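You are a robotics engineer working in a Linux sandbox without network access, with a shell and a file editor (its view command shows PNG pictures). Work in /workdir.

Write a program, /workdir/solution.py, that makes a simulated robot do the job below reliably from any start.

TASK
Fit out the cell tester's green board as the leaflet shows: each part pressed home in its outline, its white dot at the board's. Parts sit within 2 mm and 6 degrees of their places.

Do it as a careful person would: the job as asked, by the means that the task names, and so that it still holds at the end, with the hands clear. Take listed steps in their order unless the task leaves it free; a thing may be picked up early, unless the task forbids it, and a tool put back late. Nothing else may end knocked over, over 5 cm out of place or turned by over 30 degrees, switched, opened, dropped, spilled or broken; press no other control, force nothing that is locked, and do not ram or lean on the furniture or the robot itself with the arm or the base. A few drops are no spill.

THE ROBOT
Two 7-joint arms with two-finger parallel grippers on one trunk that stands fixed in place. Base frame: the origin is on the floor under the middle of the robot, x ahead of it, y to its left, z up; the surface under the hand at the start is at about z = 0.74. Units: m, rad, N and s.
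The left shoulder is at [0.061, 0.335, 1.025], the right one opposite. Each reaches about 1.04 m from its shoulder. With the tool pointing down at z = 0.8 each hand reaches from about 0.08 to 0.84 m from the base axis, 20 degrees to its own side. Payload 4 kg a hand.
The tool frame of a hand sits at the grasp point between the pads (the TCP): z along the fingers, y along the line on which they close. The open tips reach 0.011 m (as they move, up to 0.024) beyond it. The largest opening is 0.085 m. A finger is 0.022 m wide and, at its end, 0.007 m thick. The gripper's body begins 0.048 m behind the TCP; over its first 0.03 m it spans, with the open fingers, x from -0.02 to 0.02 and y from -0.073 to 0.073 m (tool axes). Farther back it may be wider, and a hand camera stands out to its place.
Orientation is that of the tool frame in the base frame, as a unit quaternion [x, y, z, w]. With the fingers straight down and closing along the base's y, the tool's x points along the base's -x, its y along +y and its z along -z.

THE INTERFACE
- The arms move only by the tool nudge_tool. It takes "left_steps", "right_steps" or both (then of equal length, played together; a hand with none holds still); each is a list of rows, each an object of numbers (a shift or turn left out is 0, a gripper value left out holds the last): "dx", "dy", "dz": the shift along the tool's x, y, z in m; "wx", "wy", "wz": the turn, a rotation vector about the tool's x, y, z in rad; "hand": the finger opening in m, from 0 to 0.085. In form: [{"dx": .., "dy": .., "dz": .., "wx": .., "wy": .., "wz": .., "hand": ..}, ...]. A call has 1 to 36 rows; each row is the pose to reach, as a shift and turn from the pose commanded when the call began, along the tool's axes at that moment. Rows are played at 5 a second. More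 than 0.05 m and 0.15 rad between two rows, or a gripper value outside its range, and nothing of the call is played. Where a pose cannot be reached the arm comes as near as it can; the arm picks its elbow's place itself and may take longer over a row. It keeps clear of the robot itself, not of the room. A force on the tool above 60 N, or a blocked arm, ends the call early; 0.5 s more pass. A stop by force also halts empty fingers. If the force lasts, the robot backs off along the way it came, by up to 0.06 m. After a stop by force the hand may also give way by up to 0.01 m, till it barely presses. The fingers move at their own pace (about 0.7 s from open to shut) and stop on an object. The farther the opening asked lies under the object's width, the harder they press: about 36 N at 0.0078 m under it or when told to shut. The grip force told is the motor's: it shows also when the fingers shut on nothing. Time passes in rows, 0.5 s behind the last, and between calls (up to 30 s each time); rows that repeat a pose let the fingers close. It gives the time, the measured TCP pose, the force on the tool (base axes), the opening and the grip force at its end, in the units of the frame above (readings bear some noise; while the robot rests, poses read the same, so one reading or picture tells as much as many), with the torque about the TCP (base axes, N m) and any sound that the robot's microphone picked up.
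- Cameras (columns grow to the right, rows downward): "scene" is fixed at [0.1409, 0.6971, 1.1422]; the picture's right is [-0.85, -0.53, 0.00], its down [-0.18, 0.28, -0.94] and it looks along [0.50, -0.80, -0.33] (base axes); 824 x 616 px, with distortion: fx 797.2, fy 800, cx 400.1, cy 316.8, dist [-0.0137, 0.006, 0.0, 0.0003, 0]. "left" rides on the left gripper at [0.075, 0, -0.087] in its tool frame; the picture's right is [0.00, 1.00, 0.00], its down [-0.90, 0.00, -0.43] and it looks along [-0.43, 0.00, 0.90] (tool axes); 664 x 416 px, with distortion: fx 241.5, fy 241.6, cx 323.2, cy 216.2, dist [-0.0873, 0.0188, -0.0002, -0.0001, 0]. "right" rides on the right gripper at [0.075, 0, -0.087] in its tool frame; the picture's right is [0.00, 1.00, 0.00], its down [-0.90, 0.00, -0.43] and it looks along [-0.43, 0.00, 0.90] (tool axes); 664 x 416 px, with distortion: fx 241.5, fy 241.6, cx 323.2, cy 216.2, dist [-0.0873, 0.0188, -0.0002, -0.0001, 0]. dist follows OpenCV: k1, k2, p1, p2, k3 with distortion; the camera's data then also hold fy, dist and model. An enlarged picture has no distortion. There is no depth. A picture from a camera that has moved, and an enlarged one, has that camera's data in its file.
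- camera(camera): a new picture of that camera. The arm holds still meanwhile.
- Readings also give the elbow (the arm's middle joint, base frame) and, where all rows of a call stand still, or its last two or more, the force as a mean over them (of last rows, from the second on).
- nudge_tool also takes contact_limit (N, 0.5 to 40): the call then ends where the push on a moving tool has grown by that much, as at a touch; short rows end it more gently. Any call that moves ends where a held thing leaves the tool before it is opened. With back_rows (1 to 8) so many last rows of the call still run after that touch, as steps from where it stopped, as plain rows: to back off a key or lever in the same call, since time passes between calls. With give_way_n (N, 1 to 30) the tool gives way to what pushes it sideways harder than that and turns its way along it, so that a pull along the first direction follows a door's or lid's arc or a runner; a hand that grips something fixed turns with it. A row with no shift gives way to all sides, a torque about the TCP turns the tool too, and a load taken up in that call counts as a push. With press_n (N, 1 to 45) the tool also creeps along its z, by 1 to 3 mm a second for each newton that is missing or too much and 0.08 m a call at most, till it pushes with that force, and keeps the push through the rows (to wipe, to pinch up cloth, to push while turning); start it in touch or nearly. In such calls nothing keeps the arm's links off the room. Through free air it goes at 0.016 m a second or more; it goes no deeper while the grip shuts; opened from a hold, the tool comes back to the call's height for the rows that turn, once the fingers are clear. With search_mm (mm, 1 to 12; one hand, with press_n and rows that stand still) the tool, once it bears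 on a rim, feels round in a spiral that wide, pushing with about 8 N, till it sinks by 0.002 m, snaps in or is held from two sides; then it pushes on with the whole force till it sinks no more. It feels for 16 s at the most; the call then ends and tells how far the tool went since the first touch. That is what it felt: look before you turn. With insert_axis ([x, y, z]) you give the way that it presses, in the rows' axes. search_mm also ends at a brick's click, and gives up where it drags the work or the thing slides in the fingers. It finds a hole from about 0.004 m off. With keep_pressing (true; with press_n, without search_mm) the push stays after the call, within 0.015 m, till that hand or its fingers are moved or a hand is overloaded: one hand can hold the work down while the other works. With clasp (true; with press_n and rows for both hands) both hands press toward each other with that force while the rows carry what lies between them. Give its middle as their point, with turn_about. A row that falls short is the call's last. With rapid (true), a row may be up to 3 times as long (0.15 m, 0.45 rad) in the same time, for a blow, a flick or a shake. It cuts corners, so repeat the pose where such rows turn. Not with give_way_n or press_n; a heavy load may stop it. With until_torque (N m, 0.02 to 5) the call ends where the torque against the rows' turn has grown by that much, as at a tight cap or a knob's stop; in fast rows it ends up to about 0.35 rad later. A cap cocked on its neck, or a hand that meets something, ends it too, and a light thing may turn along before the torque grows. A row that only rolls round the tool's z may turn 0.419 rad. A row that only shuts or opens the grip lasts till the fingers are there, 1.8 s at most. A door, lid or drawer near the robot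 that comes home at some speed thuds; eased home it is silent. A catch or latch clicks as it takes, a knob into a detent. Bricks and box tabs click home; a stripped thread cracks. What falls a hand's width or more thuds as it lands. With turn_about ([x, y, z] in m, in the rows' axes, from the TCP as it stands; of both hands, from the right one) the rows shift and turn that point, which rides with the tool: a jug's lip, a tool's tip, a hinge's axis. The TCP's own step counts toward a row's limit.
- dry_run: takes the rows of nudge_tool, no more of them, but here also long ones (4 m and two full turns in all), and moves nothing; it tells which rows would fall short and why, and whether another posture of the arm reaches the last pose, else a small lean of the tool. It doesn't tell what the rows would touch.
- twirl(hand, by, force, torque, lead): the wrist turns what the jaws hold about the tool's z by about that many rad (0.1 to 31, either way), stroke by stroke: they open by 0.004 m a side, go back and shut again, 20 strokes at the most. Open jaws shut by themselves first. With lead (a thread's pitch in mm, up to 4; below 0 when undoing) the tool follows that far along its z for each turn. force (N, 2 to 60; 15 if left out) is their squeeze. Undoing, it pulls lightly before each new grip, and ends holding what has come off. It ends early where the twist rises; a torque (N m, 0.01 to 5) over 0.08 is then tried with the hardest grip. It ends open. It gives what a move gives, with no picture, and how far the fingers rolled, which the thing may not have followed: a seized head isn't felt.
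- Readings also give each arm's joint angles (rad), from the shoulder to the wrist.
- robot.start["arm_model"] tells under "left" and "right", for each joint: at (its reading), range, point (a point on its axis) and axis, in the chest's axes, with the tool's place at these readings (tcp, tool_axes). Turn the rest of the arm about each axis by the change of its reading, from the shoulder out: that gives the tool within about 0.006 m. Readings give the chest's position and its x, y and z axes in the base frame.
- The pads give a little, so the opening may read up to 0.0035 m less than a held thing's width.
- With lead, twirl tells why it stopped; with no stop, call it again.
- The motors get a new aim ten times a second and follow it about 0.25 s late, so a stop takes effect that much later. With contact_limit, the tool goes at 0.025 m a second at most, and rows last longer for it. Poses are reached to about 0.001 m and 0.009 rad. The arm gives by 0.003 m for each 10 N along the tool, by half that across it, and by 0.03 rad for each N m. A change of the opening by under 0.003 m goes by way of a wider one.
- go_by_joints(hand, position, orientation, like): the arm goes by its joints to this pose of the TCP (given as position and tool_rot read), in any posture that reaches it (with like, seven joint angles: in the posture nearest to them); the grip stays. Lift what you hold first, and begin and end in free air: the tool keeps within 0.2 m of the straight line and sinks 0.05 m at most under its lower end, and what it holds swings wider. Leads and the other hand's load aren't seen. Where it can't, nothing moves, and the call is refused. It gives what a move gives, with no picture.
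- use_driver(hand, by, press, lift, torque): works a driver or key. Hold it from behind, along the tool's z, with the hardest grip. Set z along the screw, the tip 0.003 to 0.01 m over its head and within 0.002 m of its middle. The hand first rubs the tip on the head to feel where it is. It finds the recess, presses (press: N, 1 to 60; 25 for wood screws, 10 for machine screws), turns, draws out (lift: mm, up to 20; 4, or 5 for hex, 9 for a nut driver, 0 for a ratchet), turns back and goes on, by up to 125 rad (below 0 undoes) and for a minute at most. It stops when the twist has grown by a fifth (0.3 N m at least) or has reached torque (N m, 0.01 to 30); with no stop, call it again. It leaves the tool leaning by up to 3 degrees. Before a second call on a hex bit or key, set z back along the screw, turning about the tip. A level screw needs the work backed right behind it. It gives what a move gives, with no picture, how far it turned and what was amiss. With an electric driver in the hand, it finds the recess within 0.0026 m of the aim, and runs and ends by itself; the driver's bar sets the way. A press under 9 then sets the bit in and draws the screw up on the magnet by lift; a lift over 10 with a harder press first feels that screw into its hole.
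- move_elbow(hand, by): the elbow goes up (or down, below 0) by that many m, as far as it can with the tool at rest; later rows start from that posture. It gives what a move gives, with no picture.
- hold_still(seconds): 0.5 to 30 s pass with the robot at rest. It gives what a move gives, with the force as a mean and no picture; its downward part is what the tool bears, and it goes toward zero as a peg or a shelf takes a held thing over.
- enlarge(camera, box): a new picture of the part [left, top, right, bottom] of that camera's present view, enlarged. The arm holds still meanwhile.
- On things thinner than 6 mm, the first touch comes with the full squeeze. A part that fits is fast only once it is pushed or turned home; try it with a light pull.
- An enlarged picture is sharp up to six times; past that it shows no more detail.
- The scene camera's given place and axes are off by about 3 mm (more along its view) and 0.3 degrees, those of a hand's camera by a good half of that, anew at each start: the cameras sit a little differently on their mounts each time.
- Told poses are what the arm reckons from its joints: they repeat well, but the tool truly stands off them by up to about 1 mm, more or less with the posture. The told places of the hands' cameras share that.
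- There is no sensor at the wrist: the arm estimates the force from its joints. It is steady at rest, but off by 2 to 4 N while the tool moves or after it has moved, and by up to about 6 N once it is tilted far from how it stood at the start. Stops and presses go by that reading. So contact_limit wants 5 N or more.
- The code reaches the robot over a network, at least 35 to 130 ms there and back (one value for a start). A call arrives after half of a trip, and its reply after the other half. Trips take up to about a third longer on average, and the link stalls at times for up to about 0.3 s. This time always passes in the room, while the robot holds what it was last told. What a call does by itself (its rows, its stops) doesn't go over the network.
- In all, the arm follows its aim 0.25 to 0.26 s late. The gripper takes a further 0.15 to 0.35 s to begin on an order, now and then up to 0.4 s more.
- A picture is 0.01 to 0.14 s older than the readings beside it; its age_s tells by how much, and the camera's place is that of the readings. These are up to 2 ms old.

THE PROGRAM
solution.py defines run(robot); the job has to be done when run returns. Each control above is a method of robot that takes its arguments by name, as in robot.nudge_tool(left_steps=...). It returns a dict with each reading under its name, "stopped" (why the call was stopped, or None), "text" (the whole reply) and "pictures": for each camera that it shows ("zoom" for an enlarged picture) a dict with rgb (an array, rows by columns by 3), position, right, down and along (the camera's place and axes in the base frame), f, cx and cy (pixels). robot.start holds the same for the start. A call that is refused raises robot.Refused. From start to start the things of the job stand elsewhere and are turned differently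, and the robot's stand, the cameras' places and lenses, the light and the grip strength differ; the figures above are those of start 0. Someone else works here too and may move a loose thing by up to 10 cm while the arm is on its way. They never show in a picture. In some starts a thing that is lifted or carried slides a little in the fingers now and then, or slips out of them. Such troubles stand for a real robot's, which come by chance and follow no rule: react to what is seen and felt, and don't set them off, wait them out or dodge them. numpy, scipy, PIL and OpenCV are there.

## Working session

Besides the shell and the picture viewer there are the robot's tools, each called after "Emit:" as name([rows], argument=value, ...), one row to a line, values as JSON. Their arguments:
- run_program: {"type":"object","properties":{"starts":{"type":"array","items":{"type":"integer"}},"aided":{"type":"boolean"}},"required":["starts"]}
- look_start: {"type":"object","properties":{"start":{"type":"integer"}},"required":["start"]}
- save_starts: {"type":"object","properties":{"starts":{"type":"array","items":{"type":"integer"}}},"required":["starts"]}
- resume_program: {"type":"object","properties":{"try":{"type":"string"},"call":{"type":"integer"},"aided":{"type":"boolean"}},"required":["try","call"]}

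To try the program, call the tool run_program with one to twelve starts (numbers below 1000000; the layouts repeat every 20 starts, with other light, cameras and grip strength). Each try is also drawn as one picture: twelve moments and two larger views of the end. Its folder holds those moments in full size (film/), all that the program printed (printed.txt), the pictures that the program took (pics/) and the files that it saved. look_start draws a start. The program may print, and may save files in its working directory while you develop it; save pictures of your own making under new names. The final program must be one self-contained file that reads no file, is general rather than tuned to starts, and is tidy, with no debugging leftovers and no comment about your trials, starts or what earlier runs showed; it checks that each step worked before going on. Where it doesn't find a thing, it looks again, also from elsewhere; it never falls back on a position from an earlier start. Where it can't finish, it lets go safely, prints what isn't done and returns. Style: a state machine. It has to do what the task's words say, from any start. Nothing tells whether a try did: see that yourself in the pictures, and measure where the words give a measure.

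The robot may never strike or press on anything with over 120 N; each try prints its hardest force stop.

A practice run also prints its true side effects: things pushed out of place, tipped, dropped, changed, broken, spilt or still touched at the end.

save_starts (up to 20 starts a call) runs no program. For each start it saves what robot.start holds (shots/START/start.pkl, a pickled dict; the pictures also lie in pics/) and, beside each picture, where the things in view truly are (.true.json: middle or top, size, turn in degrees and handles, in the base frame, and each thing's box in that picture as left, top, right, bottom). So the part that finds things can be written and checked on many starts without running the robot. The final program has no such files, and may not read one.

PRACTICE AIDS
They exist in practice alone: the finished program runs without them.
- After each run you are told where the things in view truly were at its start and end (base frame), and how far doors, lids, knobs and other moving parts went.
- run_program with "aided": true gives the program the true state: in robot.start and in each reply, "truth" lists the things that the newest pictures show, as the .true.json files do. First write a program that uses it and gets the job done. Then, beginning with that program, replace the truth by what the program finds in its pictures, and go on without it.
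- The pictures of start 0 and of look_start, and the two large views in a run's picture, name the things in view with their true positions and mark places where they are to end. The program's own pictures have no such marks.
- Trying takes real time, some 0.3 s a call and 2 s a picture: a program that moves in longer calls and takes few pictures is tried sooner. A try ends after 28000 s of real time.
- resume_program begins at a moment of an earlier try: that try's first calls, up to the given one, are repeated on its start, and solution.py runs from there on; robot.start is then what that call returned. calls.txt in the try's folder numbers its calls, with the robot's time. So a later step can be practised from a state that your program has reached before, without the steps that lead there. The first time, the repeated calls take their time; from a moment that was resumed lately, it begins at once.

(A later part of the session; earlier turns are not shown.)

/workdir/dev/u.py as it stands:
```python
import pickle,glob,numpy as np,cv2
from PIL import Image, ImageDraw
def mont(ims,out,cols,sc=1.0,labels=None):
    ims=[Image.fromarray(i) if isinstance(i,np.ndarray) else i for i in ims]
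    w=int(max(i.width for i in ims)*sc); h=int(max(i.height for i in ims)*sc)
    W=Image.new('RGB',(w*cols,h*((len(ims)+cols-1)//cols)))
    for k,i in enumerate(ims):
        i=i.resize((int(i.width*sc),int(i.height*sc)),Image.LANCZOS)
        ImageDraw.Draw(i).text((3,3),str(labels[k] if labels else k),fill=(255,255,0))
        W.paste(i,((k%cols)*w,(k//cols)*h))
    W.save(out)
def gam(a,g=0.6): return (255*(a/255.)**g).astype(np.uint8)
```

```bash
cd /workdir; cat src/80_scout* src/90_job*
```

```text
# ---------------------------------------------------------------- looking round

GOOD_EDGES, FAIR_EDGES = 0.68, 0.45


def from_above(tried=()):
    """A price for lines of sight: steep ones are cheap, unless they have been tried."""
    def wish(sights):
        return 4 * (1 + sights[:, 2]) + sum(3 * ramp(sights @ sight, 0.9, 0.08) for sight in tried)
    return wish


def along(direction):
    """A price for lines of sight that stray from a direction."""
    return lambda sights: 40 * (1 - sights @ unit(direction))


class Scout:
    """Finds the things on the bench, and keeps the world's model up to date."""

    def __init__(self, link, world, pilot):
        self.link, self.world, self.pilot = link, world, pilot
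        self.tiles = {arm: [] for arm in link.arms}

    def station(self, arm, x, y):
        """Takes two wide pictures of the bench from over a place."""
        level = self.world.level
        self.pilot.travel(arm, arm.within_reach(frame(tool_axes(arm.side * math.pi / 2), (x, y, level + 0.21)), 0.03), 0.06)
        if not arm.calibrated:
            arm.calibrate()
        views = [arm.look(np.array([x + ahead, y - arm.side * 0.025, level]), 0.15) for ahead in (-0.09, 0.13)]
        self.tiles[arm] += views
        arm.gain = colour_gain(self.tiles[arm])
        for view in self.tiles[arm]:
            view.gain = arm.gain
        return views

    def fit_board(self, views):
        """Looks for the green board in some pictures; tells whether it was found."""
        rough = rough_board(views, self.world.board[2, 3])
        starts = [] if rough is None else [rough, rough @ frame(turn(math.pi * EZ))]
        hold = stiffness(0.01, (0.003, 0.003, 0.1))
        fits = [fit(BOARD, start @ frame(None, step), views, (6, 4, 2.5, 1.5, 1, 0.6), hold, others=self.world.part_boxes())
                for start in starts for step in 4 * MM * np.array([EX, -EX, EY, -EY])]
        shares = [edge_share(BOARD, pose, views, self.world.part_boxes()) for pose in fits]
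        if max(shares, default=0) < 0.35:
            return False
        self.world.move_board(fits[np.argmax(shares)])
        return True

    def board_seen(self, arm, views):
        """The board's pose as an arm has it just now, from close pictures."""
        others = self.world.part_boxes() + arm.body.at(arm.pose)[len(arm.shape):]
        hold, prior = stiffness(0.003, 0.01), self.world.board
        middle = views[-1].on_level(np.array(views[-1].rgb.shape[1::-1]) / 2, prior[2, 3])
        for steps in ([(0, 0)], itertools.product((-4, 0, 4), repeat=2)):
            fits = [fit(BOARD, shifted(prior, np.array([*step, 0]) * MM), views, (3, 2, 1.4, 1, 0.6, 0.4), hold, prior, others, middle)
                    for step in steps]
            share, k = max((edge_share(BOARD, pose, views, others), k) for k, pose in enumerate(fits))
            if share > FAIR_EDGES:
                return fits[k]
        raise Trouble("the board is not where it was")

    def survey(self, shift=0.0):
        """Takes pictures of the whole bench, and finds the board, the trays and the leaflet in them."""
        x, y = self.world.board[:2, 3]
        views = [view for arm in self.link.arms for aside in (0.03, 0.21, 0.39)
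                 for view in self.station(arm, x - 0.03 - shift, y + arm.side * (aside + shift))]
        found = self.fit_board(views)
        self.world.trays = find_trays(views, self.world.level)
        self.world.leaflet = find_leaflet(views, self.world.board, self.world.level)
        return views if found else []

    def spots(self, kind, charts):
        """Places on some charts where a further part of a kind may lie, the most promising first."""
        world, found = self.world, []
        taken = world.part_boxes() + world.leaflet.grown(0.01) + Boxes.between(((-105, -70, -30), (105, 70, 30))).at(world.board)
        for _, point in sorted((spot for chart in charts for spot in chart.spots(kind)), key=lambda spot: -spot[0]):
            if taken.distances(point).min() > 0.004 and all(np.linalg.norm(point - other) > 0.018 for other in found):
                found.append(point)
        return found

    def find_parts(self, views, kinds):
        """Examines the likely places in some pictures till no part of these kinds is missing."""
        charts = [Chart(view, self.world.level + 0.012) for view in views]
        leads = {kind: [(point, []) for point in self.spots(kind, charts)[:self.world.missing(kind) + 4]] for kind in kinds}
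        while due := [(kind, *queue.pop(0)) for kind, queue in leads.items() for _ in queue[:max(self.world.missing(kind), 0)]]:
            for kind, point, tried in sorted(due, key=lambda lead: lead[1][1]):
                if self.examine(kind, point, tried):
                    leads[kind].append((point, tried))

    def look_at(self, point, radius, wish, distance=0.22):
        arm, pose = self.pilot.vantage(point, distance, wish)
        self.pilot.travel(arm, pose)
        return arm.look(point, radius)

    def sightings(self, kind, view, point, part=None):
        """Poses that a part near a point may have in a picture, the best first."""
        others = self.world.part_boxes(part) + sum((tray.solid[1:].at(pose) for tray, pose in self.world.trays), Boxes())
        found = []
        for holder in self.world.holders(kind):
            if kind.name == "card" and np.linalg.norm(holder[:2, 3] - point[:2]) < 0.02:
                found += standing_card(view, holder, others)
        if max((sighting.edges for sighting in found), default=0) < FAIR_EDGES:
            aim = view.on_level(view.project(point)[0], self.world.level + 0.012)
            spots = [spot for _, spot in Chart(view, aim[2]).spots(kind, 0.15) if np.linalg.norm(spot - aim) < 0.02]
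            found += recognise(kind, view, min(spots, key=lambda spot: np.linalg.norm(spot - aim), default=aim), others)
        if part:
            pose = refine(kind, part.pose, view, (2.5, 1.5, 1, 0.6, 0.4), others=others)
            evidence, edges, colour = judge(kind, pose, view, others)
            found.append(Sighting(pose, evidence + 0.05 * abs(evidence), edges, colour))
        return sorted(found, key=lambda sighting: -sighting.evidence)

    def examine(self, kind, point, tried):
        """Looks closely at a place, along a line of sight not yet tried, and notes a part that lies there.

        Tells whether the place is worth another look.
        """
        view = self.look_at(point, kind.radius + 0.022, from_above(tried))
        tried.append(unit(point - view.eye))
        best = self.sightings(kind, view, point)[0]
        if best.evidence > 0 and best.edges > GOOD_EDGES - 0.05 * len(tried):
            self.world.parts.append(Part(kind, self.world.rested(kind, best.pose, view.eye)))
            return False
        return len(tried) < 3 and best.edges > 0.25 and best.colour > 0.4

    def confirm(self, arm, part):
        """Looks at a part from where the arm is and notes its pose; tells whether it is still there."""
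        kind = part.kind
        view = arm.look(part.middle, kind.radius + 0.018)
        best = self.sightings(kind, view, part.middle, part)[0]
        if best.edges < FAIR_EDGES or best.evidence <= 0:
            return False
        pose = self.world.rested(kind, best.pose, view.eye)
        alike = kind.twin(pose, part.pose, kind.likeness(pose))
        shift, angle = gap(alike, part.pose)
        part.sure = part.sure and shift < 0.005 and angle < 0.2
        part.pose = alike
        return True

    def find_turn(self, part):
        """Looks from low down for the dot or the pins, where the view from above leaves a part's turn open."""
        kind, axis = part.kind, part.pose[:3, 2]
        count = kind.likeness(part.pose)
        if count != kind.symmetry:
            spins = np.arange(0, 180, 3) * DEG if count == 0 else np.array([0, math.pi])
            evidence, tried = np.zeros(len(spins)), []
            for _ in range(2 if count == 0 else 1):
                if axis[2] > 0.7:
                    def wish(sights):
                        return 60 * (sights[:, 2] + 0.42) ** 2 + sum(6 * (unit(sights * (1, 1, 0)) @ unit(s * (1, 1, 0))) ** 2 for s in tried)
                else:
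                    wish = along(-axis - 0.8 * EZ if count else axis - EZ + (len(tried) - 0.5) * np.cross(axis, EZ))
                view = self.look_at(part.middle, kind.radius + 0.006, wish, 0.17)
                tried.append(unit(part.middle - view.eye))
                pose = kind.twin(refine(kind, part.pose, view, (3, 2, 1.2, 1.2), 0.03), part.pose, 0)
                evidence += [judge(kind, pose @ frame(turn(spin * EZ)), view)[0] for spin in spins]
            part.pose = part.pose @ frame(turn(spins[evidence.argmax()] * EZ))
        part.sure = True

    def search(self, kind, point):
        """Looks for a missing part round a place, and failing that over the whole bench."""
        self.find_parts([self.look_at(point, 0.14, from_above(), 0.3)], [kind])
        for shift in (0.0, 0.06):
            if not self.world.loose(kind):
                self.find_parts(self.survey(shift), [kind])


# ---------------------------------------------------------------- the job

BENCH_LEVEL = 0.74
HOVER = 0.004
TOUCH = 9.0
PRESS = 22.0


def widest_spare(grasp, pose, obstacles):
    """How much wider than the part the hand may open round it."""
    obstacles = obstacles.near(pose[:3, 3], 0.15)
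    wanted = min(grasp.room(pose, obstacles)[0] - 0.3 * MM, 2 * MM)
    return next(spare for spare in (0.014, ROOMY, 0.009, 0.007, TIGHT) if grasp.room(pose, obstacles, spare)[0] > wanted)


class Job:
    """The state machine. Each state does one step, checks it, and gives the state that comes next."""

    MOST_TROUBLES = 6

    def __init__(self, robot):
        self.link = Link(robot)
        board = rough_board([plain_view(robot.start["pictures"]["scene"])], BENCH_LEVEL + BOARD_HEIGHT)
        if board is None:
            board = frame(turn(-EZ * math.pi / 2), (*np.mean(WORKSPACE, 1), BENCH_LEVEL + BOARD_HEIGHT))
        self.world = World(board)
        self.world.leaflet = find_leaflet([], board, BENCH_LEVEL)
        self.pilot = Pilot(self.link, self.world)
        self.scout = Scout(self.link, self.world, self.pilot)
        self.slot = self.part = self.plan = self.seat = None

    @property
    def arm(self):
        return self.plan.arm

    def planner(self):
        return Planner(self.world, self.link, self.part, self.slot)

    def run(self):
        state = self.survey
        while state:
            try:
                state = state()
            except (Trouble, self.link.robot.Refused) as trouble:
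                state = self.after(trouble)

    def after(self, trouble):
        """The state that follows a step that did not work out."""
        print("Trouble:", trouble)
        if self.slot is None:
            return None
        self.slot.troubles += 1
        return self.recover if self.slot.troubles <= self.MOST_TROUBLES + 2 else None

    def survey(self):
        views = self.scout.survey() or self.scout.survey(0.06)
        if not views:
            raise Trouble("the green board was not found")
        card = KINDS["card"]
        self.world.parts += [Part(card, holder) for holder in self.world.holders(card)]
        self.scout.find_parts(views, KINDS.values())
        return self.choose

    def choose(self):
        """Takes up the leaflet's next place, and a part for it."""
        self.slot = next((slot for slot in self.world.slots if not slot.done and slot.troubles < self.MOST_TROUBLES), None)
        if self.slot is None:
            return self.finish
        if self.slot.part:
            return self.verify
        if not self.world.loose(self.slot.kind):
            self.scout.search(self.slot.kind, self.part.middle if self.part else self.world.board[:3, 3])
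        parts = sorted(self.world.loose(self.slot.kind), key=lambda part: -part.middle[1])
        if not parts:
            self.slot.troubles += 2
            raise Trouble(f"no {self.slot.kind.name} was found")
        self.part = parts[self.slot.troubles // 2 % len(parts)]
        return self.approach

    def approach(self):
        """Brings a hand before the part, and sees that it lies as the plan has it."""
        part = self.part
        for _ in range(4):
            if not part.sure:
                self.scout.find_turn(part)
            self.plan, planned = self.planner().from_table(), part.pose
            if not self.arm:
                raise Trouble(f"there is no way to take the {part.kind.name}")
            grasp = self.plan.grasp
            self.pilot.travel(self.arm, back(planned @ grasp.poses[0], STANDOFF), grasp.widths[0] + 0.014)
            if not self.scout.confirm(self.arm, part):
                self.world.parts.remove(part)
                return self.choose
            shift, angle = gap(planned, part.pose)
            if part.sure and shift < 0.008 and angle < 0.15 and grasp.room(part.pose, self.world.obstacles(part))[0] > LEAST_ROOM:
                return self.pick
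        raise Trouble(f"the {part.kind.name} is seen differently each time")

    def take(self, arm, grasp, pose, spare):
        """Closes a hand on a part that has this pose; where that fails, the hand draws back."""
        tool, width = pose @ grasp.poses[0], grasp.widths[0]
        arm.go(back(tool, 0.03), width + spare)
        arm.settle(back(tool, 0.03), 0.7 * MM)
        if arm.go(tool, step=0.005, contact_limit=TOUCH):
            arm.settle(tool, 0.7 * MM, contact_limit=TOUCH)
        short = (inverse(arm.pose) @ tool)[:3, 3]
        if np.linalg.norm(short) < 0.002:
            arm.grip(0.0)
            if -0.004 < arm.width - width < 0.002 and arm.width > 0.001:
                arm.load, arm.held = self.part, frame(None, short * (1, 0, 1)) @ inverse(grasp.poses[0])
                return
            arm.grip(width + spare)
        arm.go(back(tool, STANDOFF))
        raise Trouble(f"the {self.part.kind.name} was not gripped")

    def pick(self):
        arm, part, grasp = self.arm, self.part, self.plan.grasp
        self.take(arm, grasp, part.pose, widest_spare(grasp, part.pose, self.world.obstacles(part)))
        self.world.parts.remove(part)
        way_out = part.pose[:3, 2] if part.kind.name == "card" and part.pose[2, 2] > 0.9 else EZ
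        arm.go(shifted(arm.aim, 0.012 * way_out), step=0.004)
        arm.go(shifted(arm.aim, 0.04 * EZ), step=0.02)
        return self.inspect

    def measure_hold(self, arm):
        """Sees how the part sits in a hand, and gives the picture."""
        kind, prior = self.part.kind, arm.pose @ arm.held
        middle = apply(prior, kind.middle)
        view = arm.look(middle, kind.radius + 0.005)
        hold = stiffness((0.003, 0.0005, 0.003), (0.02, 0.15, 0.02), arm.pose[:3, :3])
        x, y, z = arm.pose[:3, :3].T
        across = np.cross(y, unit(middle - view.eye))
        for slides, tilts in (((0,), (0,)), ((-3, 0, 3), (-0.15, 0, 0.15)), ((-9, -6, -3, 0, 3, 6, 9), np.arange(-0.75, 0.8, 0.15))):
            starts = [shifted(turned(prior, tilt * y, middle), slide * MM * across) for slide in slides for tilt in tilts]
            fits = [fit(kind.shape, start, [view], (2, 1.4, 1, 0.6, 0.4), hold, about=middle) for start in starts]
            best = max((Sighting(pose, *judge(kind, pose, view)) for pose in fits), key=lambda sighting: sighting.evidence)
            if best.edges > GOOD_EDGES:
                break
        if best.edges < FAIR_EDGES or arm.width < 0.001:
            raise Trouble(f"the {kind.name} is not seen in the hand")
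        arm.held = inverse(arm.pose) @ (kind.twin(best.pose, prior, 0) if kind.grips[0][0] is None else best.pose)
        return view

    def inspect(self):
        """Decides where the part goes next, from how it sits in the hand."""
        arm = self.arm
        self.measure_hold(arm)
        plan = self.planner().from_hand(arm, present_grasp(self.part.kind, inverse(arm.held)))
        if not plan.arm:
            raise Trouble(f"the {self.part.kind.name} sits badly in the hand")
        self.plan = plan
        return {Seating: self.align, Handover: self.hand_over, Resting: self.set_down}[type(plan.way)]

    def hand_over(self):
        giver, taker, kind = self.arm, self.link.other(self.arm), self.part.kind
        grasp = self.plan.way.grasp
        self.pilot.travel(giver, self.plan.way.pose @ inverse(giver.held))
        self.measure_hold(giver)
        pose = giver.pose @ giver.held
        self.pilot.travel(taker, back(pose @ grasp.poses[0], STANDOFF), grasp.widths[0] + ROOMY, alone=False)
        taker.go(back(pose @ grasp.poses[0], 0.03))
        middle = apply(pose, kind.middle)
        view = taker.look(middle, kind.radius + 0.008)
        starts = [shifted(pose, view.pose[:3, :2] @ step * MM) for step in itertools.product((-2.5, 0, 2.5), repeat=2)]
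        fits = [fit(kind.shape, start, [view], (2, 1.4, 1, 0.6, 0.4), stiffness(0.0015, 0.01), pose, about=middle) for start in starts]
        best = max((Sighting(fitted, *judge(kind, fitted, view)) for fitted in fits), key=lambda sighting: sighting.evidence)
        self.take(taker, grasp, best.pose if best.edges > FAIR_EDGES else pose, ROOMY)
        giver.load = None
        giver.grip(self.plan.grasp.widths[0] + TIGHT)
        giver.go(back(giver.aim, STANDOFF + 0.02), step=0.02)
        self.plan = self.plan._replace(arm=taker, grasp=grasp)
        return self.inspect

    def let_go(self, arm, pose):
        """Opens a hand round a part that has this pose, and lifts it clear."""
        part, grasp = arm.load, present_grasp(arm.load.kind, inverse(arm.held))
        arm.grip(grasp.widths[0] + widest_spare(grasp, pose, self.world.obstacles()))
        arm.load, part.pose = None, pose
        self.world.parts.append(part)
        arm.go(shifted(arm.aim, 0.025 * EZ), step=0.008)

    def set_down(self):
        arm, pose = self.arm, self.plan.way.pose
        self.pilot.travel(arm, shifted(pose, 0.012 * EZ) @ inverse(arm.held))
        arm.go(shifted(arm.aim, -0.014 * EZ), step=0.001, contact_limit=6.0)
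        self.let_go(arm, pose)
        return self.choose

    def align(self):
        """Holds the part just over its socket, judging both in the same pictures."""
        arm, slot = self.arm, self.slot
        spin = inverse(self.world.board @ slot.local) @ self.plan.way.seat
        above = frame(None, (slot.lead_in + HOVER) * EZ)
        self.seat = self.plan.way.seat
        self.pilot.travel(arm, shifted(self.seat @ above, 0.003 * EZ) @ inverse(arm.held))
        for _ in range(4):
            views = [self.measure_hold(arm), arm.look(self.seat[:3, 3], 0.06)]
            self.seat = self.scout.board_seen(arm, views) @ slot.local @ spin
            goal = self.seat @ above @ inverse(arm.held)
            shift, angle = gap(arm.pose @ arm.held, self.seat @ above)
            arm.settle(goal)
            if shift < 0.002 and angle < 0.02:
                return self.press
        raise Trouble(f"the {slot.kind.name} does not come to rest over its socket")

    def press(self):
        arm = self.arm
        goal = self.seat @ inverse(arm.held)
        arm.go(shifted(arm.aim, (goal[2, 3] - arm.pose[2, 3] - 0.002) * EZ), step=0.002, contact_limit=TOUCH)
        arm.play([arm.aim] * 6, press_n=PRESS, insert_axis=list(arm.aim[:3, :3].T @ -EZ))
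        pose = arm.pose @ arm.held
        self.part.seated, self.slot.part = True, self.part
        self.let_go(arm, self.plan.way.seat)
        return self.verify

    def verify(self):
        arm, part = self.arm, self.slot.part
        arm.go(shifted(arm.aim, 0.025 * EZ))
        views = [arm.look(part.middle, radius) for radius in (part.kind.radius + 0.005, 0.06)]
        board = self.scout.board_seen(arm, views)
        seat = board @ inverse(self.world.board) @ part.pose
        self.seen = inverse(seat) @ fit(part.kind.shape, seat, views[:1], (2, 1.4, 1, 0.6, 0.4), stiffness((0.0005, 0.0005, 0.005), 0.05))
        self.slot.done = True
        return self.choose

    def recover(self):
        """Lifts the hands clear, and sees what has become of the part."""
        for arm in self.link.arms:
            arm.rest()
            arm.aim = arm.pose
            if arm.load and arm.width < 0.002:
                arm.load.pose, arm.load = arm.pose @ arm.held, None
            arm.go(shifted(arm.aim, max(self.world.level + TRAVEL_HEIGHT - arm.body.lowest(arm.aim), 0) * EZ), step=0.02)
        holder = next((arm for arm in self.link.arms if arm.load), None)
        if holder is None:
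            return self.choose
        self.plan = self.plan._replace(arm=holder)
        return self.inspect if self.slot.troubles % 2 and self.slot.troubles < self.MOST_TROUBLES else self.put_aside

    def put_aside(self):
        """Lays the part on the table as it hangs in the hand."""
        arm, kind = self.arm, self.part.kind
        tool = arm.aim if arm.aim[2, 2] < -0.8 else frame(tool_axes(lean_and_yaw(arm.aim[:3, :3])[1]))
        pose = tool @ arm.held
        pose = shifted(pose, self.world.free_spot() - apply(pose, kind.middle))
        self.plan = self.plan._replace(way=Resting(shifted(pose, (self.world.level - arm.body.lowest(pose @ inverse(arm.held))) * EZ)))
        return self.set_down

    def finish(self):
        for arm in self.link.arms:
            self.pilot.park(arm)


def run(robot):
    Job(robot).run()
```

View /workdir/start0/pics/000_scene.png

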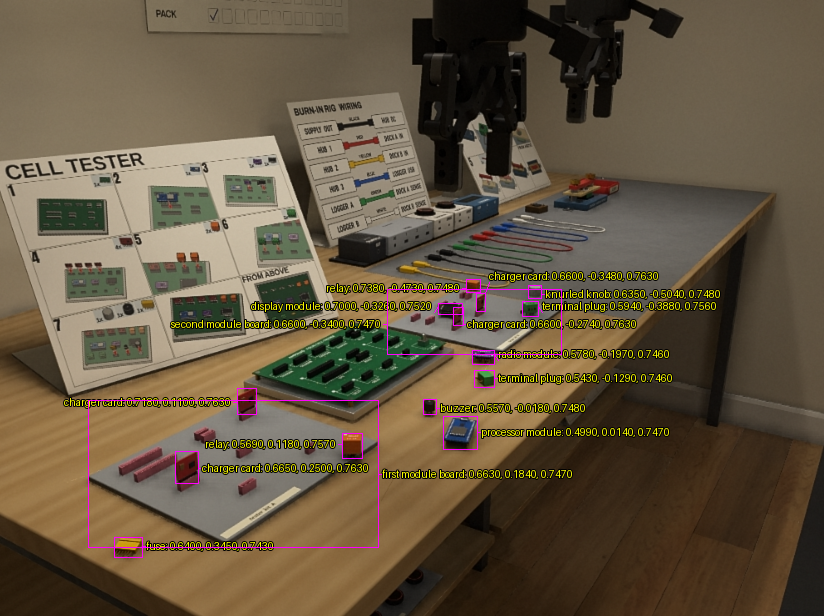

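```bash
cd /workdir; cat dev/sum.py dev/show.py dev/t8.py dev/data.py dev/lib.py; ls runs/013_start9; python3 dev/sum.py 013
```

```text
"""sum.py run [slot filter] : one line a slot"""
import sys,re,glob
def short(path,only=None,limit=420):
    cur=None; rows={}; t0={}
    for l in open(path):
        m=re.match(r'\s*([\d.]+) #(\d+) (.*)',l)
        if not m: continue
        t,x=float(m[1]),m[3].strip()
        s=re.match(r'([A-Z_]{4,}) ?(\w*)$',x)
        if s:
            cur=s[2] or s[1]; t0.setdefault(cur,[t,t]); o={'APPROACH':'A','PICK':'P','INSPECT':'I','ALIGN':'AL','PRESS':'PR','VERIFY':'V','HAND_OVER':'H','SET_DOWN':'SD','RECOVER':'REC','PUT_ASIDE':'ASIDE'}.get(s[1],s[1])
        elif x.startswith('plan'): o=re.sub(r'plan (\w) (\w)\w+ (\S+) (\w+)@\[(.*?)\]( > (\w+)@\[(.*?)\])?.*',lambda m:f'{m[1]}{m[2]}{m[3]}:{m[4]}'+(f'>{m[7]}' if m[6] else ''),x)
        elif 'hold d' in x:
            d=re.search(r'\[(.*?)\] \[(.*?)\] e (\S+)',x); a=max(abs(float(v)) for v in d[1].split()); b=max(abs(float(v)) for v in d[2].split())
            o=f'h{d[3][1:]}'+(f'({a:.1f},{b:.0f})' if a>1.2 or b>2.5 else '')
        elif 'sight' in x: o='s'+re.search(r' e (\S+)',x)[1][1:]
        elif x.startswith('release'): o='rel'+re.search(r'\[.*?\]',x)[0]
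        elif x.startswith('seen'): o=x
        elif x.startswith('!!!'): o='!'+x[12:50]
        elif 'heard' in x: o=re.search(r'heard: (.*)',x)[1][:20]
        elif 'dry-run' in x: o='dry'
        elif 'low elbow' in x: o='elbow'
        elif x.startswith('nudge') and 'stopped' in x or 'left the' in x: o='STOP'
        else: continue
        if cur: rows.setdefault(cur,[]).append(o); t0[cur][1]=t
    for k,v in rows.items():
        if not only or re.search(only,k): print(f'{k} {t0[k][0]:.0f}+{t0[k][1]-t0[k][0]:.0f}:',' '.join(v)[:limit])
if __name__=='__main__':
    for d in sorted(glob.glob(f'/workdir/runs/{sys.argv[1]}*')): print(d.split('/')[-1]); short(d+'/log.txt',sys.argv[2] if len(sys.argv)>2 else None,int(sys.argv[3]) if len(sys.argv)>3 else 420)
"""show.py run view-numbers [-n no overlay] [-c cols] [-s scale] -> v/s.png"""
from lib import *
def views(run):
    d=sorted(glob.glob(f'/workdir/runs/*{run}'))[-1] if not run[0].isdigit() or '_' not in run else f'/workdir/runs/{run}'
    out=[]
    for e in pickle.load(open(d+'/views.pkl','rb')):
        P=e['pose']; v=View(dict(right=P[:3,0],down=P[:3,1],along=P[:3,2],position=P[:3,3],f=e['f'],cx=e['centre'][0],cy=e['centre'][1],rgb=cv2.imdecode(e['jpg'],1)[...,::-1].copy()),None,Boxes(*e['cover']),e['gain'])
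        v.e=e; out.append(v)
    return out
def opt(k,d): return type(d)(sys.argv[sys.argv.index(k)+1]) if k in sys.argv else d
if __name__=='__main__':
    ims=[]; a=[x for i,x in enumerate(sys.argv[1:],1) if not x.startswith('-') and sys.argv[i-1] not in('-c','-s')]
    for run,ns in zip(a[::2],a[1::2]):
        V=views(run)
        for n in map(int,ns.split(',')):
            v=V[n]; im=draw(v,[] if '-n' in sys.argv else [(BOARD if k=='board' else KINDS[k].shape,P) for k,P in v.e['items']],opt('-s',1.0))
            cv2.putText(im,f'{run[-8:]} v{n} {v.e["state"]}',(4,14),0,0.45,(255,255,0),1); ims.append(im)
    c=min(opt('-c',2),len(ims)); ims+=[ims[0]*0]*(-len(ims)%c); h,w=ims[0].shape[:2]
    cv2.imwrite('/workdir/v/s.png',np.vstack([np.hstack([cv2.resize(i,(w,h)) for i in ims[k:k+c]]) for k in range(0,len(ims),c)])[...,::-1])
from data import *
import time
class R:
    def __init__(s,st): s.start=st
D={**pickle.load(open('v/w0.pkl','rb')),**pickle.load(open('v/w10.pkl','rb'))}
def build(s):
    b,tr,lp,lh,parts=D[s]; W=World(b); W.trays=[(TRAYS[i],p) for i,p in tr]; W.leaflet=Boxes(lp,lh); W.parts=[Part(KINDS[n],P,True) for n,P in parts]
    return W,Link(R(start(s)))
def desc(g,k):
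    T=g.poses[0]; ax='x' if abs(T[0,1])>0.9 else 'y' if abs(T[1,1])>0.9 else 'r'
    tip=apply(T,(0,0,tip_reach(g.widths[0])))/MM
    return f'{ax}{np.degrees(np.arccos(-T[2,2])):.0f}@{tip.round().astype(int).tolist()}'.replace(' ','')
if __name__=='__main__':
  for s in map(int,sys.argv[1].split(',')):
    W,L=build(s); out=[]; t0=time.time()
    for slot in W.slots:
        c=W.loose(slot.kind)
        if not c: out.append(slot.kind.name+' none'); continue
        part=max(c,key=lambda p:p.pose[1,3])
        o=slot.kind.name[:4]
        for k in range(3):
            p=Planner(W,L,part,slot).from_table(may_rest=k==0)
            if not p.arm: o+=' FAIL'; break
            o+=f' {p.arm.name[0]}{type(p.way).__name__[0]}{p.cost:.1f}'+(' '+desc(p.grasp,part.kind) if '-v' in sys.argv else '')
            if isinstance(p.way,Handover) and '-v' in sys.argv: o+='>'+desc(p.way.grasp,part.kind)
            if not isinstance(p.way,Resting): break
            part.pose=p.way.pose
        part.pose=W.seats(slot)[0]; part.seated=True; slot.part=part; out.append(o)
    print(s,f'{time.time()-t0:.0f}s',' | '.join(out))
from lib import *
def load(s):
    d=f'/workdir/runs/{"008" if s<8 else "009"}_start{s}/log.pkl'
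    log=pickle.load(open(d,'rb'))
    for e in log:
        e['pic']['rgb']=cv2.imdecode(e['pic']['rgb'],1)
        h=e['hand']
        cover=hand_boxes(round(e['widths'][h],4)).at(e['poses'][h])[:-3]
        o='left' if h=='right' else 'right'
        cover=cover+hand_boxes(round(e['widths'][o],4)).at(e['poses'][o])
        e['view']=View(e['pic'],None,cover.grown(0.2*MM))
    for h in ('left','right'):
        g=colour_gain([e['view'] for e in log if e['hand']==h and e['what']=='tile'])
        for e in log:
            if e['hand']==h: e['view'].gain=g
    return log
def start(s): return pickle.load(open(f'/workdir/shots/{s}/start.pkl','rb'))
NAME={'processor module':'processor','relay':'relay','charger card':'card','terminal plug':'plug','fuse':'fuse','buzzer':'buzzer','display module':'display','radio module':'radio','knurled knob':'knob'}
import glob,sys,pickle,os
_d=os.path.dirname(os.path.dirname(os.path.abspath(__file__)))
for _f in sorted(glob.glob(_d+'/src/*.py')): exec(compile(open(_f).read(),_f,'exec'))
from u import mont,gam
np.set_printoptions(precision=2,suppress=True,linewidth=160)
def draw(view,items,sc=1,crop=None,g=0.7):
    im=cv2.resize(gam(view.rgb,g),None,fx=sc,fy=sc,interpolation=cv2.INTER_CUBIC)
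    allp=[]
    for shape,pose in items:
        rows,pts,d,off,cl=match_edges(shape,pose,view,0.5*MM)
        if not len(rows): continue
        px=view.project(pts)[0]; allp.append(px)
        for p,o,c in zip(px,off,cl):
            ok=c>0.3 and abs(o)<0.25*MM
            cv2.circle(im,tuple(int(round(((x+.5)*sc-.5)*16)) for x in p),14,(0,255,255) if ok else (255,0,255),-1,cv2.LINE_AA,4)
    if crop and allp:
        a=np.vstack(allp); c=((a.min(0)+a.max(0))/2*sc).astype(int)
        im=cv2.getRectSubPix(im,crop,tuple(map(float,c)))
    return im
def dimfit(build,par,groups,fixed=(),reaches=(1.5,1,.6,.4,.4,.3),view_hold=None,sig=1.0):
    """groups: list of [pose, views]; fits the named dimensions together with the poses"""
    names=[k for k in par if k not in fixed]; par=dict(par)
    for reach in reaches:
        sh=build(par); ds=[]
        for k in names:
            s2=build({**par,k:par[k]+1e-4})
            ds.append(s2 if s2.edges.shape==sh.edges.shape else sh)
        H=np.eye(len(names))/sig**2; g=np.zeros(len(names)); st=[]
        for G in groups:
            G[0]=fit(sh,G[0],G[1],(reach,reach),hold=FREE if len(G)<3 else G[2],prior=None if len(G)<4 else G[3])
            Js=[];Ps=[];es=[];ws=[]
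            for v in G[1]:
                rows,pts,d,off,cl=match_edges(sh,G[0],v,reach*MM)
                if not len(rows): continue
                dl=d@G[0][:3,:3]
                r0,p0,ac,rim=sh.outline(apply(inverse(G[0]),v.eye)); ix=np.searchsorted(r0,rows)
                o=np.where(rim[ix,None],ac[ix],unit(sh.edges[rows,6:9]+sh.edges[rows,9:12]))
                Js.append(np.stack([(((s2.edges[rows,:3]-sh.edges[rows,:3])+o*(s2.edges[rows,12:13]-sh.edges[rows,12:13]))*dl).sum(1)/1e-4 for s2 in ds],1))
                Ps.append(np.hstack([d,np.cross(pts-G[0][:3,3],d)])); es.append(off); ws.append(cl/(1+(off/(.3*reach*MM))**2)/EDGE_SPREAD**2)
            if not Js: continue
            J,P,e,w=map(np.concatenate,(Js,Ps,es,ws))
            A=P.T@(w[:,None]*P)+(FREE if len(G)<3 else G[2]); Bm=P.T@(w[:,None]*J)
            H+=J.T@(w[:,None]*J)-Bm.T@np.linalg.solve(A,Bm); g+=J.T@(w*e)
            st.append(np.sqrt((w*e*e).sum()/w.sum()))
        x=np.linalg.solve(H,g)
        for k,dx in zip(names,x): par[k]+=dx
    sd=np.sqrt(np.diag(np.linalg.inv(H)))
    print(' '.join(f'{k}={par[k]:.2f}'+('?' if s>0.1 else '') for k,s in zip(names,sd)),' rms',round(np.mean(st)*1e3,3))
    return par
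calls.txt
film
film.png
log.txt
pics
printed.txt
solution.py
views.pkl
013_start0
SURVEY 0+151: SURVEY s.24 s.93 s.87 s.80 s.89 s.90 s.98 s.82 s.92 s.25 s.33 s.21 s.83 s.77
processor0 151+62: A rS1.1:x15 s.85 P I h.89 rS0.9:x15 AL h.76 PR snap rel[-0.7 0.0 0.2] V seen [-0.3 0.4 -0.9][-2.9 0.1 -0.1]
radio1 213+60: A rS0.1:x0 s.89 P I h.88 rS0.0:x0 AL h.86 h.85 PR snap rel[-0.3 0.4 -1.4] V seen [-0.0 0.0 -2.2][0.4 0.2 -0.0]
display2 273+99: A rR5.1:y0 s.88 P I h.80 rR5.0:y1 SD rel[-1.0 -0.1 0.1] A rS0.1:x0 s.83 P I h.75 rS0.1:x1 AL h.82 h.84 PR snap rel[-0.4 0.8 0.1] V seen [-0.1 0.4 -0.1][0.9 0.5 -0.1]
card3 372+56: A lS0.5:x15 s.77 P I h.72 lS0.4:x15 AL h.68 h.69 PR snap rel[0.2 1.1 -0.2] V seen [0.4 -0.2 -0.9][-0.5 -0.2 0.4]
card4 428+56: A lS3.3:x15 s.76 P I h.78 lS4.1:x17 AL h.76 h.77 PR snap rel[0.2 3.5 -0.9] V seen [0.2 -0.1 -0.7][1.4 0.1 0.8]
card5 484+95: A rS3.4:x15 s.77 P I h.80(2.7,1) plan none 0.1s !the card sits badly in the hand REC I h.76 plan none 0.1s !the card sits badly in the hand REC ASIDE SD rel[-0.2 -0.0 -0.5] A rS3.4:x15 s.64 P I h.73(1.9,1) plan none 0.1s !the card sits badly in the hand REC I h.69 plan none 0.1s !the card sits badly in the hand REC ASIDE SD rel[-0.0 0.5 -0.5] A rS2.7:x15 s.83 plan none 0.0s !there is no way to take the card REC A pla
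card6 582+24: A plan none 0.0s !there is no way to take the card REC A plan none 0.0s !there is no way to take the card REC A rS0.8:x15 s.79 plan none 0.0s !there is no way to take the card REC A plan none 0.0s !there is no way to take the card REC A plan none 0.0s !there is no way to take the card REC A plan none 0.0s !there is no way to take the card REC
relay7 610+50: A rS0.6:y15 s.91 P I h.78(1.7,3) rS4.4:y18 AL h.84 h.84 PR snap rel[-0.1 1.0 1.3] V seen [-0.0 0.1 1.5][0.6 0.1 -0.2]
relay8 660+156: A rR9.1:x90 s.90 P I h.89 rR9.0:x88 SD rel[-0.3 -0.2 -0.3] A lH4.8:x90>y0 s.89 P I h.85 lH4.2:x91>y0 H h.90 I h.80 rS0.1:y2 AL h.90 h.87 PR snap rel[0.0 1.1 0.1] V seen [0.1 -0.0 0.5][-0.2 -0.1 -1.6]
plug9 817+96: A lH3.9:x75>x15 s.89 P I h.87 lH4.1:x77>x15 H h.85(1.3,1) I h.94(0.7,4) rS0.7:x19 AL h.90 PR snap rel[-0.7 0.4 1.1] V seen [-0.3 -0.1 0.1][-1.0 -0.1 -0.4]
plug10 913+60: A rS0.0:y0 s.94 P I h.88 rS0.0:y1 AL h.86 PR snap rel[-0.0 0.3 1.3] V seen [0.3 -0.0 1.0][-0.5 -1.1 0.3]
knob11 973+78: A rS0.0:r0 s.82 P I h.58 rS0.0:r1 AL h.56 h.56 PR snap rel[-0.9 0.4 -0.0] V seen [-0.1 -0.0 0.3][-0.1 -0.1 -0.0]
buzzer12 1051+95: A rS0.2:y0 s.82 P I h.72 rS0.1:y0 AL h.65 h.66 PR snap rel[-0.3 0.3 1.6] V seen [0.0 0.1 0.1][0.3 0.1 0.5]
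fuse13 1146+7749: A lH10.9:x90>x0 s.87 lR12.3:x90 s.79 P I h.83 lR12.3:x89 SD rel[0.1 -0.3 -0.4] A lH10.0:x90>x0 s.87 lR12.5:x90 s.86 P I h.85 lR12.2:x90 SD rel[0.5 -0.0 0.3] A lH10.0:x90>x0 s.88 lR12.4:x90 s.87 P I h.83(0.6,4) lR12.5:x94 SD rel[0.0 -0.0 -0.0] A lH10.0:x90>x0 s.89 lR12.4:x90 s.86 P I h.87(0.4,4) lR12.7:x94 SD rel[-0.5 -0.1 -0.3] A lH10.0:x90>x0 s.87 lR12.3:x90 s.87 P I h.85 lR13.0:x90 SD rel[0.6 -0.2 0.5] A lH10.0:x90
FINISH 8895+0: FINISH
013_start1
SURVEY 0+165: SURVEY s.29 s.90 s.89 s.91 s.83 s.90 s.21 s.82 s.84 s.93 s.18 s.88 s.48 s.49 s.18 s.48 s.48
processor0 165+82: A lR5.2:x15 s.83 P I h.82 lR5.1:x15 SD rel[-0.2 -0.0 1.5] A lS-0.2:x0 s.84 P I h.83(1.4,0) lS0.5:x0 AL h.84 PR snap rel[0.9 1.2 -0.2] V seen [0.2 -0.2 -1.2][0.1 -0.1 -0.1]
radio1 247+112: A rR5.7:y30 s.92 P I h.88 rR5.4:y28 SD rel[-1.2 0.3 0.8] A lS0.1:x0 s.88 P I h.86(1.4,1) lS0.0:x1 AL h.87 PR snap rel[1.0 1.0 -0.3] V seen [0.0 -0.0 -2.2][0.3 -0.1 0.0]
display2 359+58: A rS0.3:x0 s.80 P I h.78(1.1,3) rS0.2:x3 AL h.81 h.81 PR snap rel[0.2 1.0 -3.3] V seen [-0.2 -0.0 -0.8][-0.3 0.5 -0.1]
card3 417+70: A lS0.0:x0 s.73 P I h.66(1.4,1) lS0.0:x1 AL h.71 h.72 PR snap rel[0.7 3.7 0.1] V seen [0.3 -0.4 -0.3][-1.1 0.0 0.0]
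card4 488+49: A lS2.8:x0 s.77 P I h.73 lS2.1:x1 AL h.75 PR snap rel[0.6 5.4 0.4] V seen [-0.1 -0.2 -0.0][1.1 0.3 1.1]
card5 537+51: A lS3.3:x15 s.69 P I h.63 lS3.1:x15 AL h.63 h.58 PR snap rel[1.3 6.9 -3.8] V seen [0.4 -0.1 -0.3][1.1 -0.3 1.3]
card6 588+62: A rS3.3:x15 s.79 P I h.70 rS3.3:x16 AL h.74 h.71 PR snap rel[0.3 -4.8 -1.1] V seen [0.3 -0.3 0.5][-3.6 -0.0 1.0]
relay7 650+58: A lS0.6:y15 s.90 P I h.87 lS0.4:y13 AL h.80(2.1,3) h.83 PR snap rel[1.3 0.6 2.6] V seen [0.5 0.0 1.6][0.2 1.2 -0.2]
relay8 708+57: A rS0.0:y0 s.84 P I h.80 rS0.0:y2 AL h.84 h.86 PR snap rel[0.5 0.2 0.4] V seen [0.1 0.1 1.0][-0.5 1.3 0.3]
plug9 765+137: A lH4.8:x75>x15 s.87 P I h.88 lH3.9:x74>x15 H h.72 I h.65(2.1,2) rS2.9:x13 AL h.86 h.70(4.4,2) h.84(2.4,1) h.85(1.7,2) !the plug does not come to rest over it REC I h.84 rS0.7:x13 AL h.86 h.81 PR snap rel[0.1 1.8 0.4] V seen [-0.2 0.6 1.3][-2.9 -0.8 0.1]
plug10 902+100: A rH4.0:x75>x15 s.87 P I h.86 rH3.8:x76>x15 H h.72 I h.92 lS0.5:x15 AL h.87 PR snap rel[1.2 2.1 0.5] V seen [0.2 -0.3 0.7][-2.1 -0.1 0.4]
knob11 1002+110: A rS0.0:y0 s.65 P I h.61(1.6,0) rS0.0:y0 AL h.57 h.63 PR snap rel[-2.2 0.1 -10.8] V seen [-0.0 -0.1 0.3][0.2 -0.1 0.0] s.19 s.85
buzzer12 1111+440: A lR9.6:x90 s.85 P I h.86(1.8,0) lR11.9:x90 SD rel[0.8 2.0 0.5] A lR8.9:x90 s.81 P I h.68(2.2,0) lR11.7:x90 SD rel[0.5 2.1 -0.1] A lR8.9:x90 s.77 P I h.73(1.8,0) lR10.3:x90 SD rel[0.1 1.8 0.1] A lR8.9:x90 s.81 P I h.73(2.6,0) lR12.4:x90 SD rel[0.3 2.0 -0.0] A lR8.9:x90 s.79 P I h.70(2.5,0) lR12.6:x90 SD rel[0.3 1.9 0.3] A lR8.9:x90 s.81 P I h.75(2.2,0) lR10.4:x90 SD rel[0.1 1.6 -0.2] A lR8.9:x90 s.79 P I h.74(1.4,0) 
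fuse13 1552+251: A lR13.5:x90 s.86 P I h.81 lR12.3:x90 SD rel[0.9 0.1 -0.3] A lH10.0:x90>x0 s.86 lR12.3:x90 s.80 P I h.81 lR13.2:x88 SD rel[-0.1 1.0 1.0] A lH10.0:x90>x0 s.88 lR12.3:x90 s.81 P I h.82 lR12.1:x90 SD rel[0.4 0.5 0.5] A lH10.0:x90>x0 s.85 lR12.2:x90 s.81 P I h.80 lR11.9:x89 SD rel[-0.7 0.8 0.8] A lH10.0:x90>x0 s.85 lR12.2:x90 s.82 P I h.86 lR12.0:x89 SD rel[0.1 1.1 0.7] A lH10.0:x90>x0 s.86 P I h.82 lH11.0:x90>x15 H h.88
FINISH 1802+0: FINISH
013_start9
SURVEY 0+132: SURVEY s.23 s.90 s.89 s.89 s.86 s.89 s.94 s.82 s.87 s.99 s.33 s.94
processor0 132+51: A lS0.5:x0 s.81 P I h.85 lS0.5:x0 AL h.84 h.81 PR snap rel[0.2 0.7 -0.4] V seen [0.2 -0.1 -1.2][0.1 -0.2 0.0]
radio1 184+67: A rS4.4:x15 s.88 P I h.90 rS3.9:x15 AL h.84 h.88 PR snap rel[0.4 -0.1 -2.4] V seen [-0.2 -0.1 -2.0][-0.5 -0.5 -0.6]
display2 251+118: A lS0.1:x0 s.84 P !the display was not gripped REC A lS-0.7:x0 s.13 s.89 A rS0.1:x0 s.82 P I h.79 rS0.1:x1 AL h.78 h.79 PR snap rel[-0.1 1.0 -0.4] V seen [-0.2 -0.2 -1.2][-0.0 0.5 0.0]
card3 369+74: A lS0.0:x0 s.72 P I h.68 lS0.0:x1 AL h.67 h.74 h.74 PR snap rel[0.1 0.6 -1.7] V seen [0.3 -0.5 -0.4][-2.0 0.0 -0.1]
card4 444+48: A lS2.8:x0 s.76 P I h.72 lS2.4:x1 AL h.71 h.71 PR snap rel[0.1 0.7 -0.4] V seen [0.3 -0.3 -0.3][-0.9 -0.0 0.0]
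card5 492+67: A rS2.9:x0 s.70 P I h.72 rS2.8:x1 AL h.67 h.69 PR snap rel[0.3 -0.3 -1.4] V seen [0.4 -0.1 -0.0][-1.0 -0.0 -0.1]
card6 559+73: A rS3.0:x0 s.72 P I h.68 rS2.2:x2 AL h.67 h.70 PR snap rel[0.2 -0.5 -1.2] V seen [0.3 -0.2 -0.1][-1.0 0.1 0.1]
relay7 632+57: A lS0.0:y0 s.92 P I h.78 lS0.3:y1 AL h.73 h.71 PR snap rel[-0.7 0.5 1.4] V seen [-0.1 0.1 0.8][0.6 -1.5 0.4]
relay8 689+72: A rS0.1:y0 s.91 P I h.85 rS0.0:y2 AL h.89 h.85 h.84 PR snap rel[-0.1 0.5 1.3] V seen [-0.5 0.2 1.2][0.2 0.1 -0.2]
plug9 761+96: A rH4.0:x75>x15 s.89 P I h.82 rH3.8:x74>x15 H h.88 I h.95 lS0.5:x17 AL h.92 h.93 PR snap rel[0.5 0.8 0.5] V seen [0.3 0.2 -0.0][1.3 -0.3 0.0]
plug10 856+102: A rH4.0:x75>x15 s.90 P I h.93 rH4.0:x75>x15 H h.77 I h.94 lS0.4:x15 AL h.95 h.95 PR snap rel[0.5 1.3 0.9] V seen [0.2 0.3 0.1][0.8 -0.1 -0.1]
knob11 958+96: A rS0.0:r0 s.67 P I h.73 rS0.0:r0 AL h.59 h.61 PR snap rel[-0.5 -0.6 0.8] V seen [0.3 0.2 1.2][-0.0 0.1 -0.1]
buzzer12 1055+96: A lS0.2:y0 s.67 P I h.68 lS0.1:y0 AL h.68 h.67 PR snap rel[0.5 0.9 0.5] V seen [-0.0 0.1 0.3][0.1 -0.1 0.5]
fuse13 1151+69: A rS5.2:x30 s.90 P I h.71(1.6,4) rS3.2:x28 AL h.81 h.80 PR snap rel[0.3 0.1 -0.6] V seen [-0.6 0.0 -0.0][1.4 -0.1 -2.4]
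FINISH 1220+0: FINISH
```

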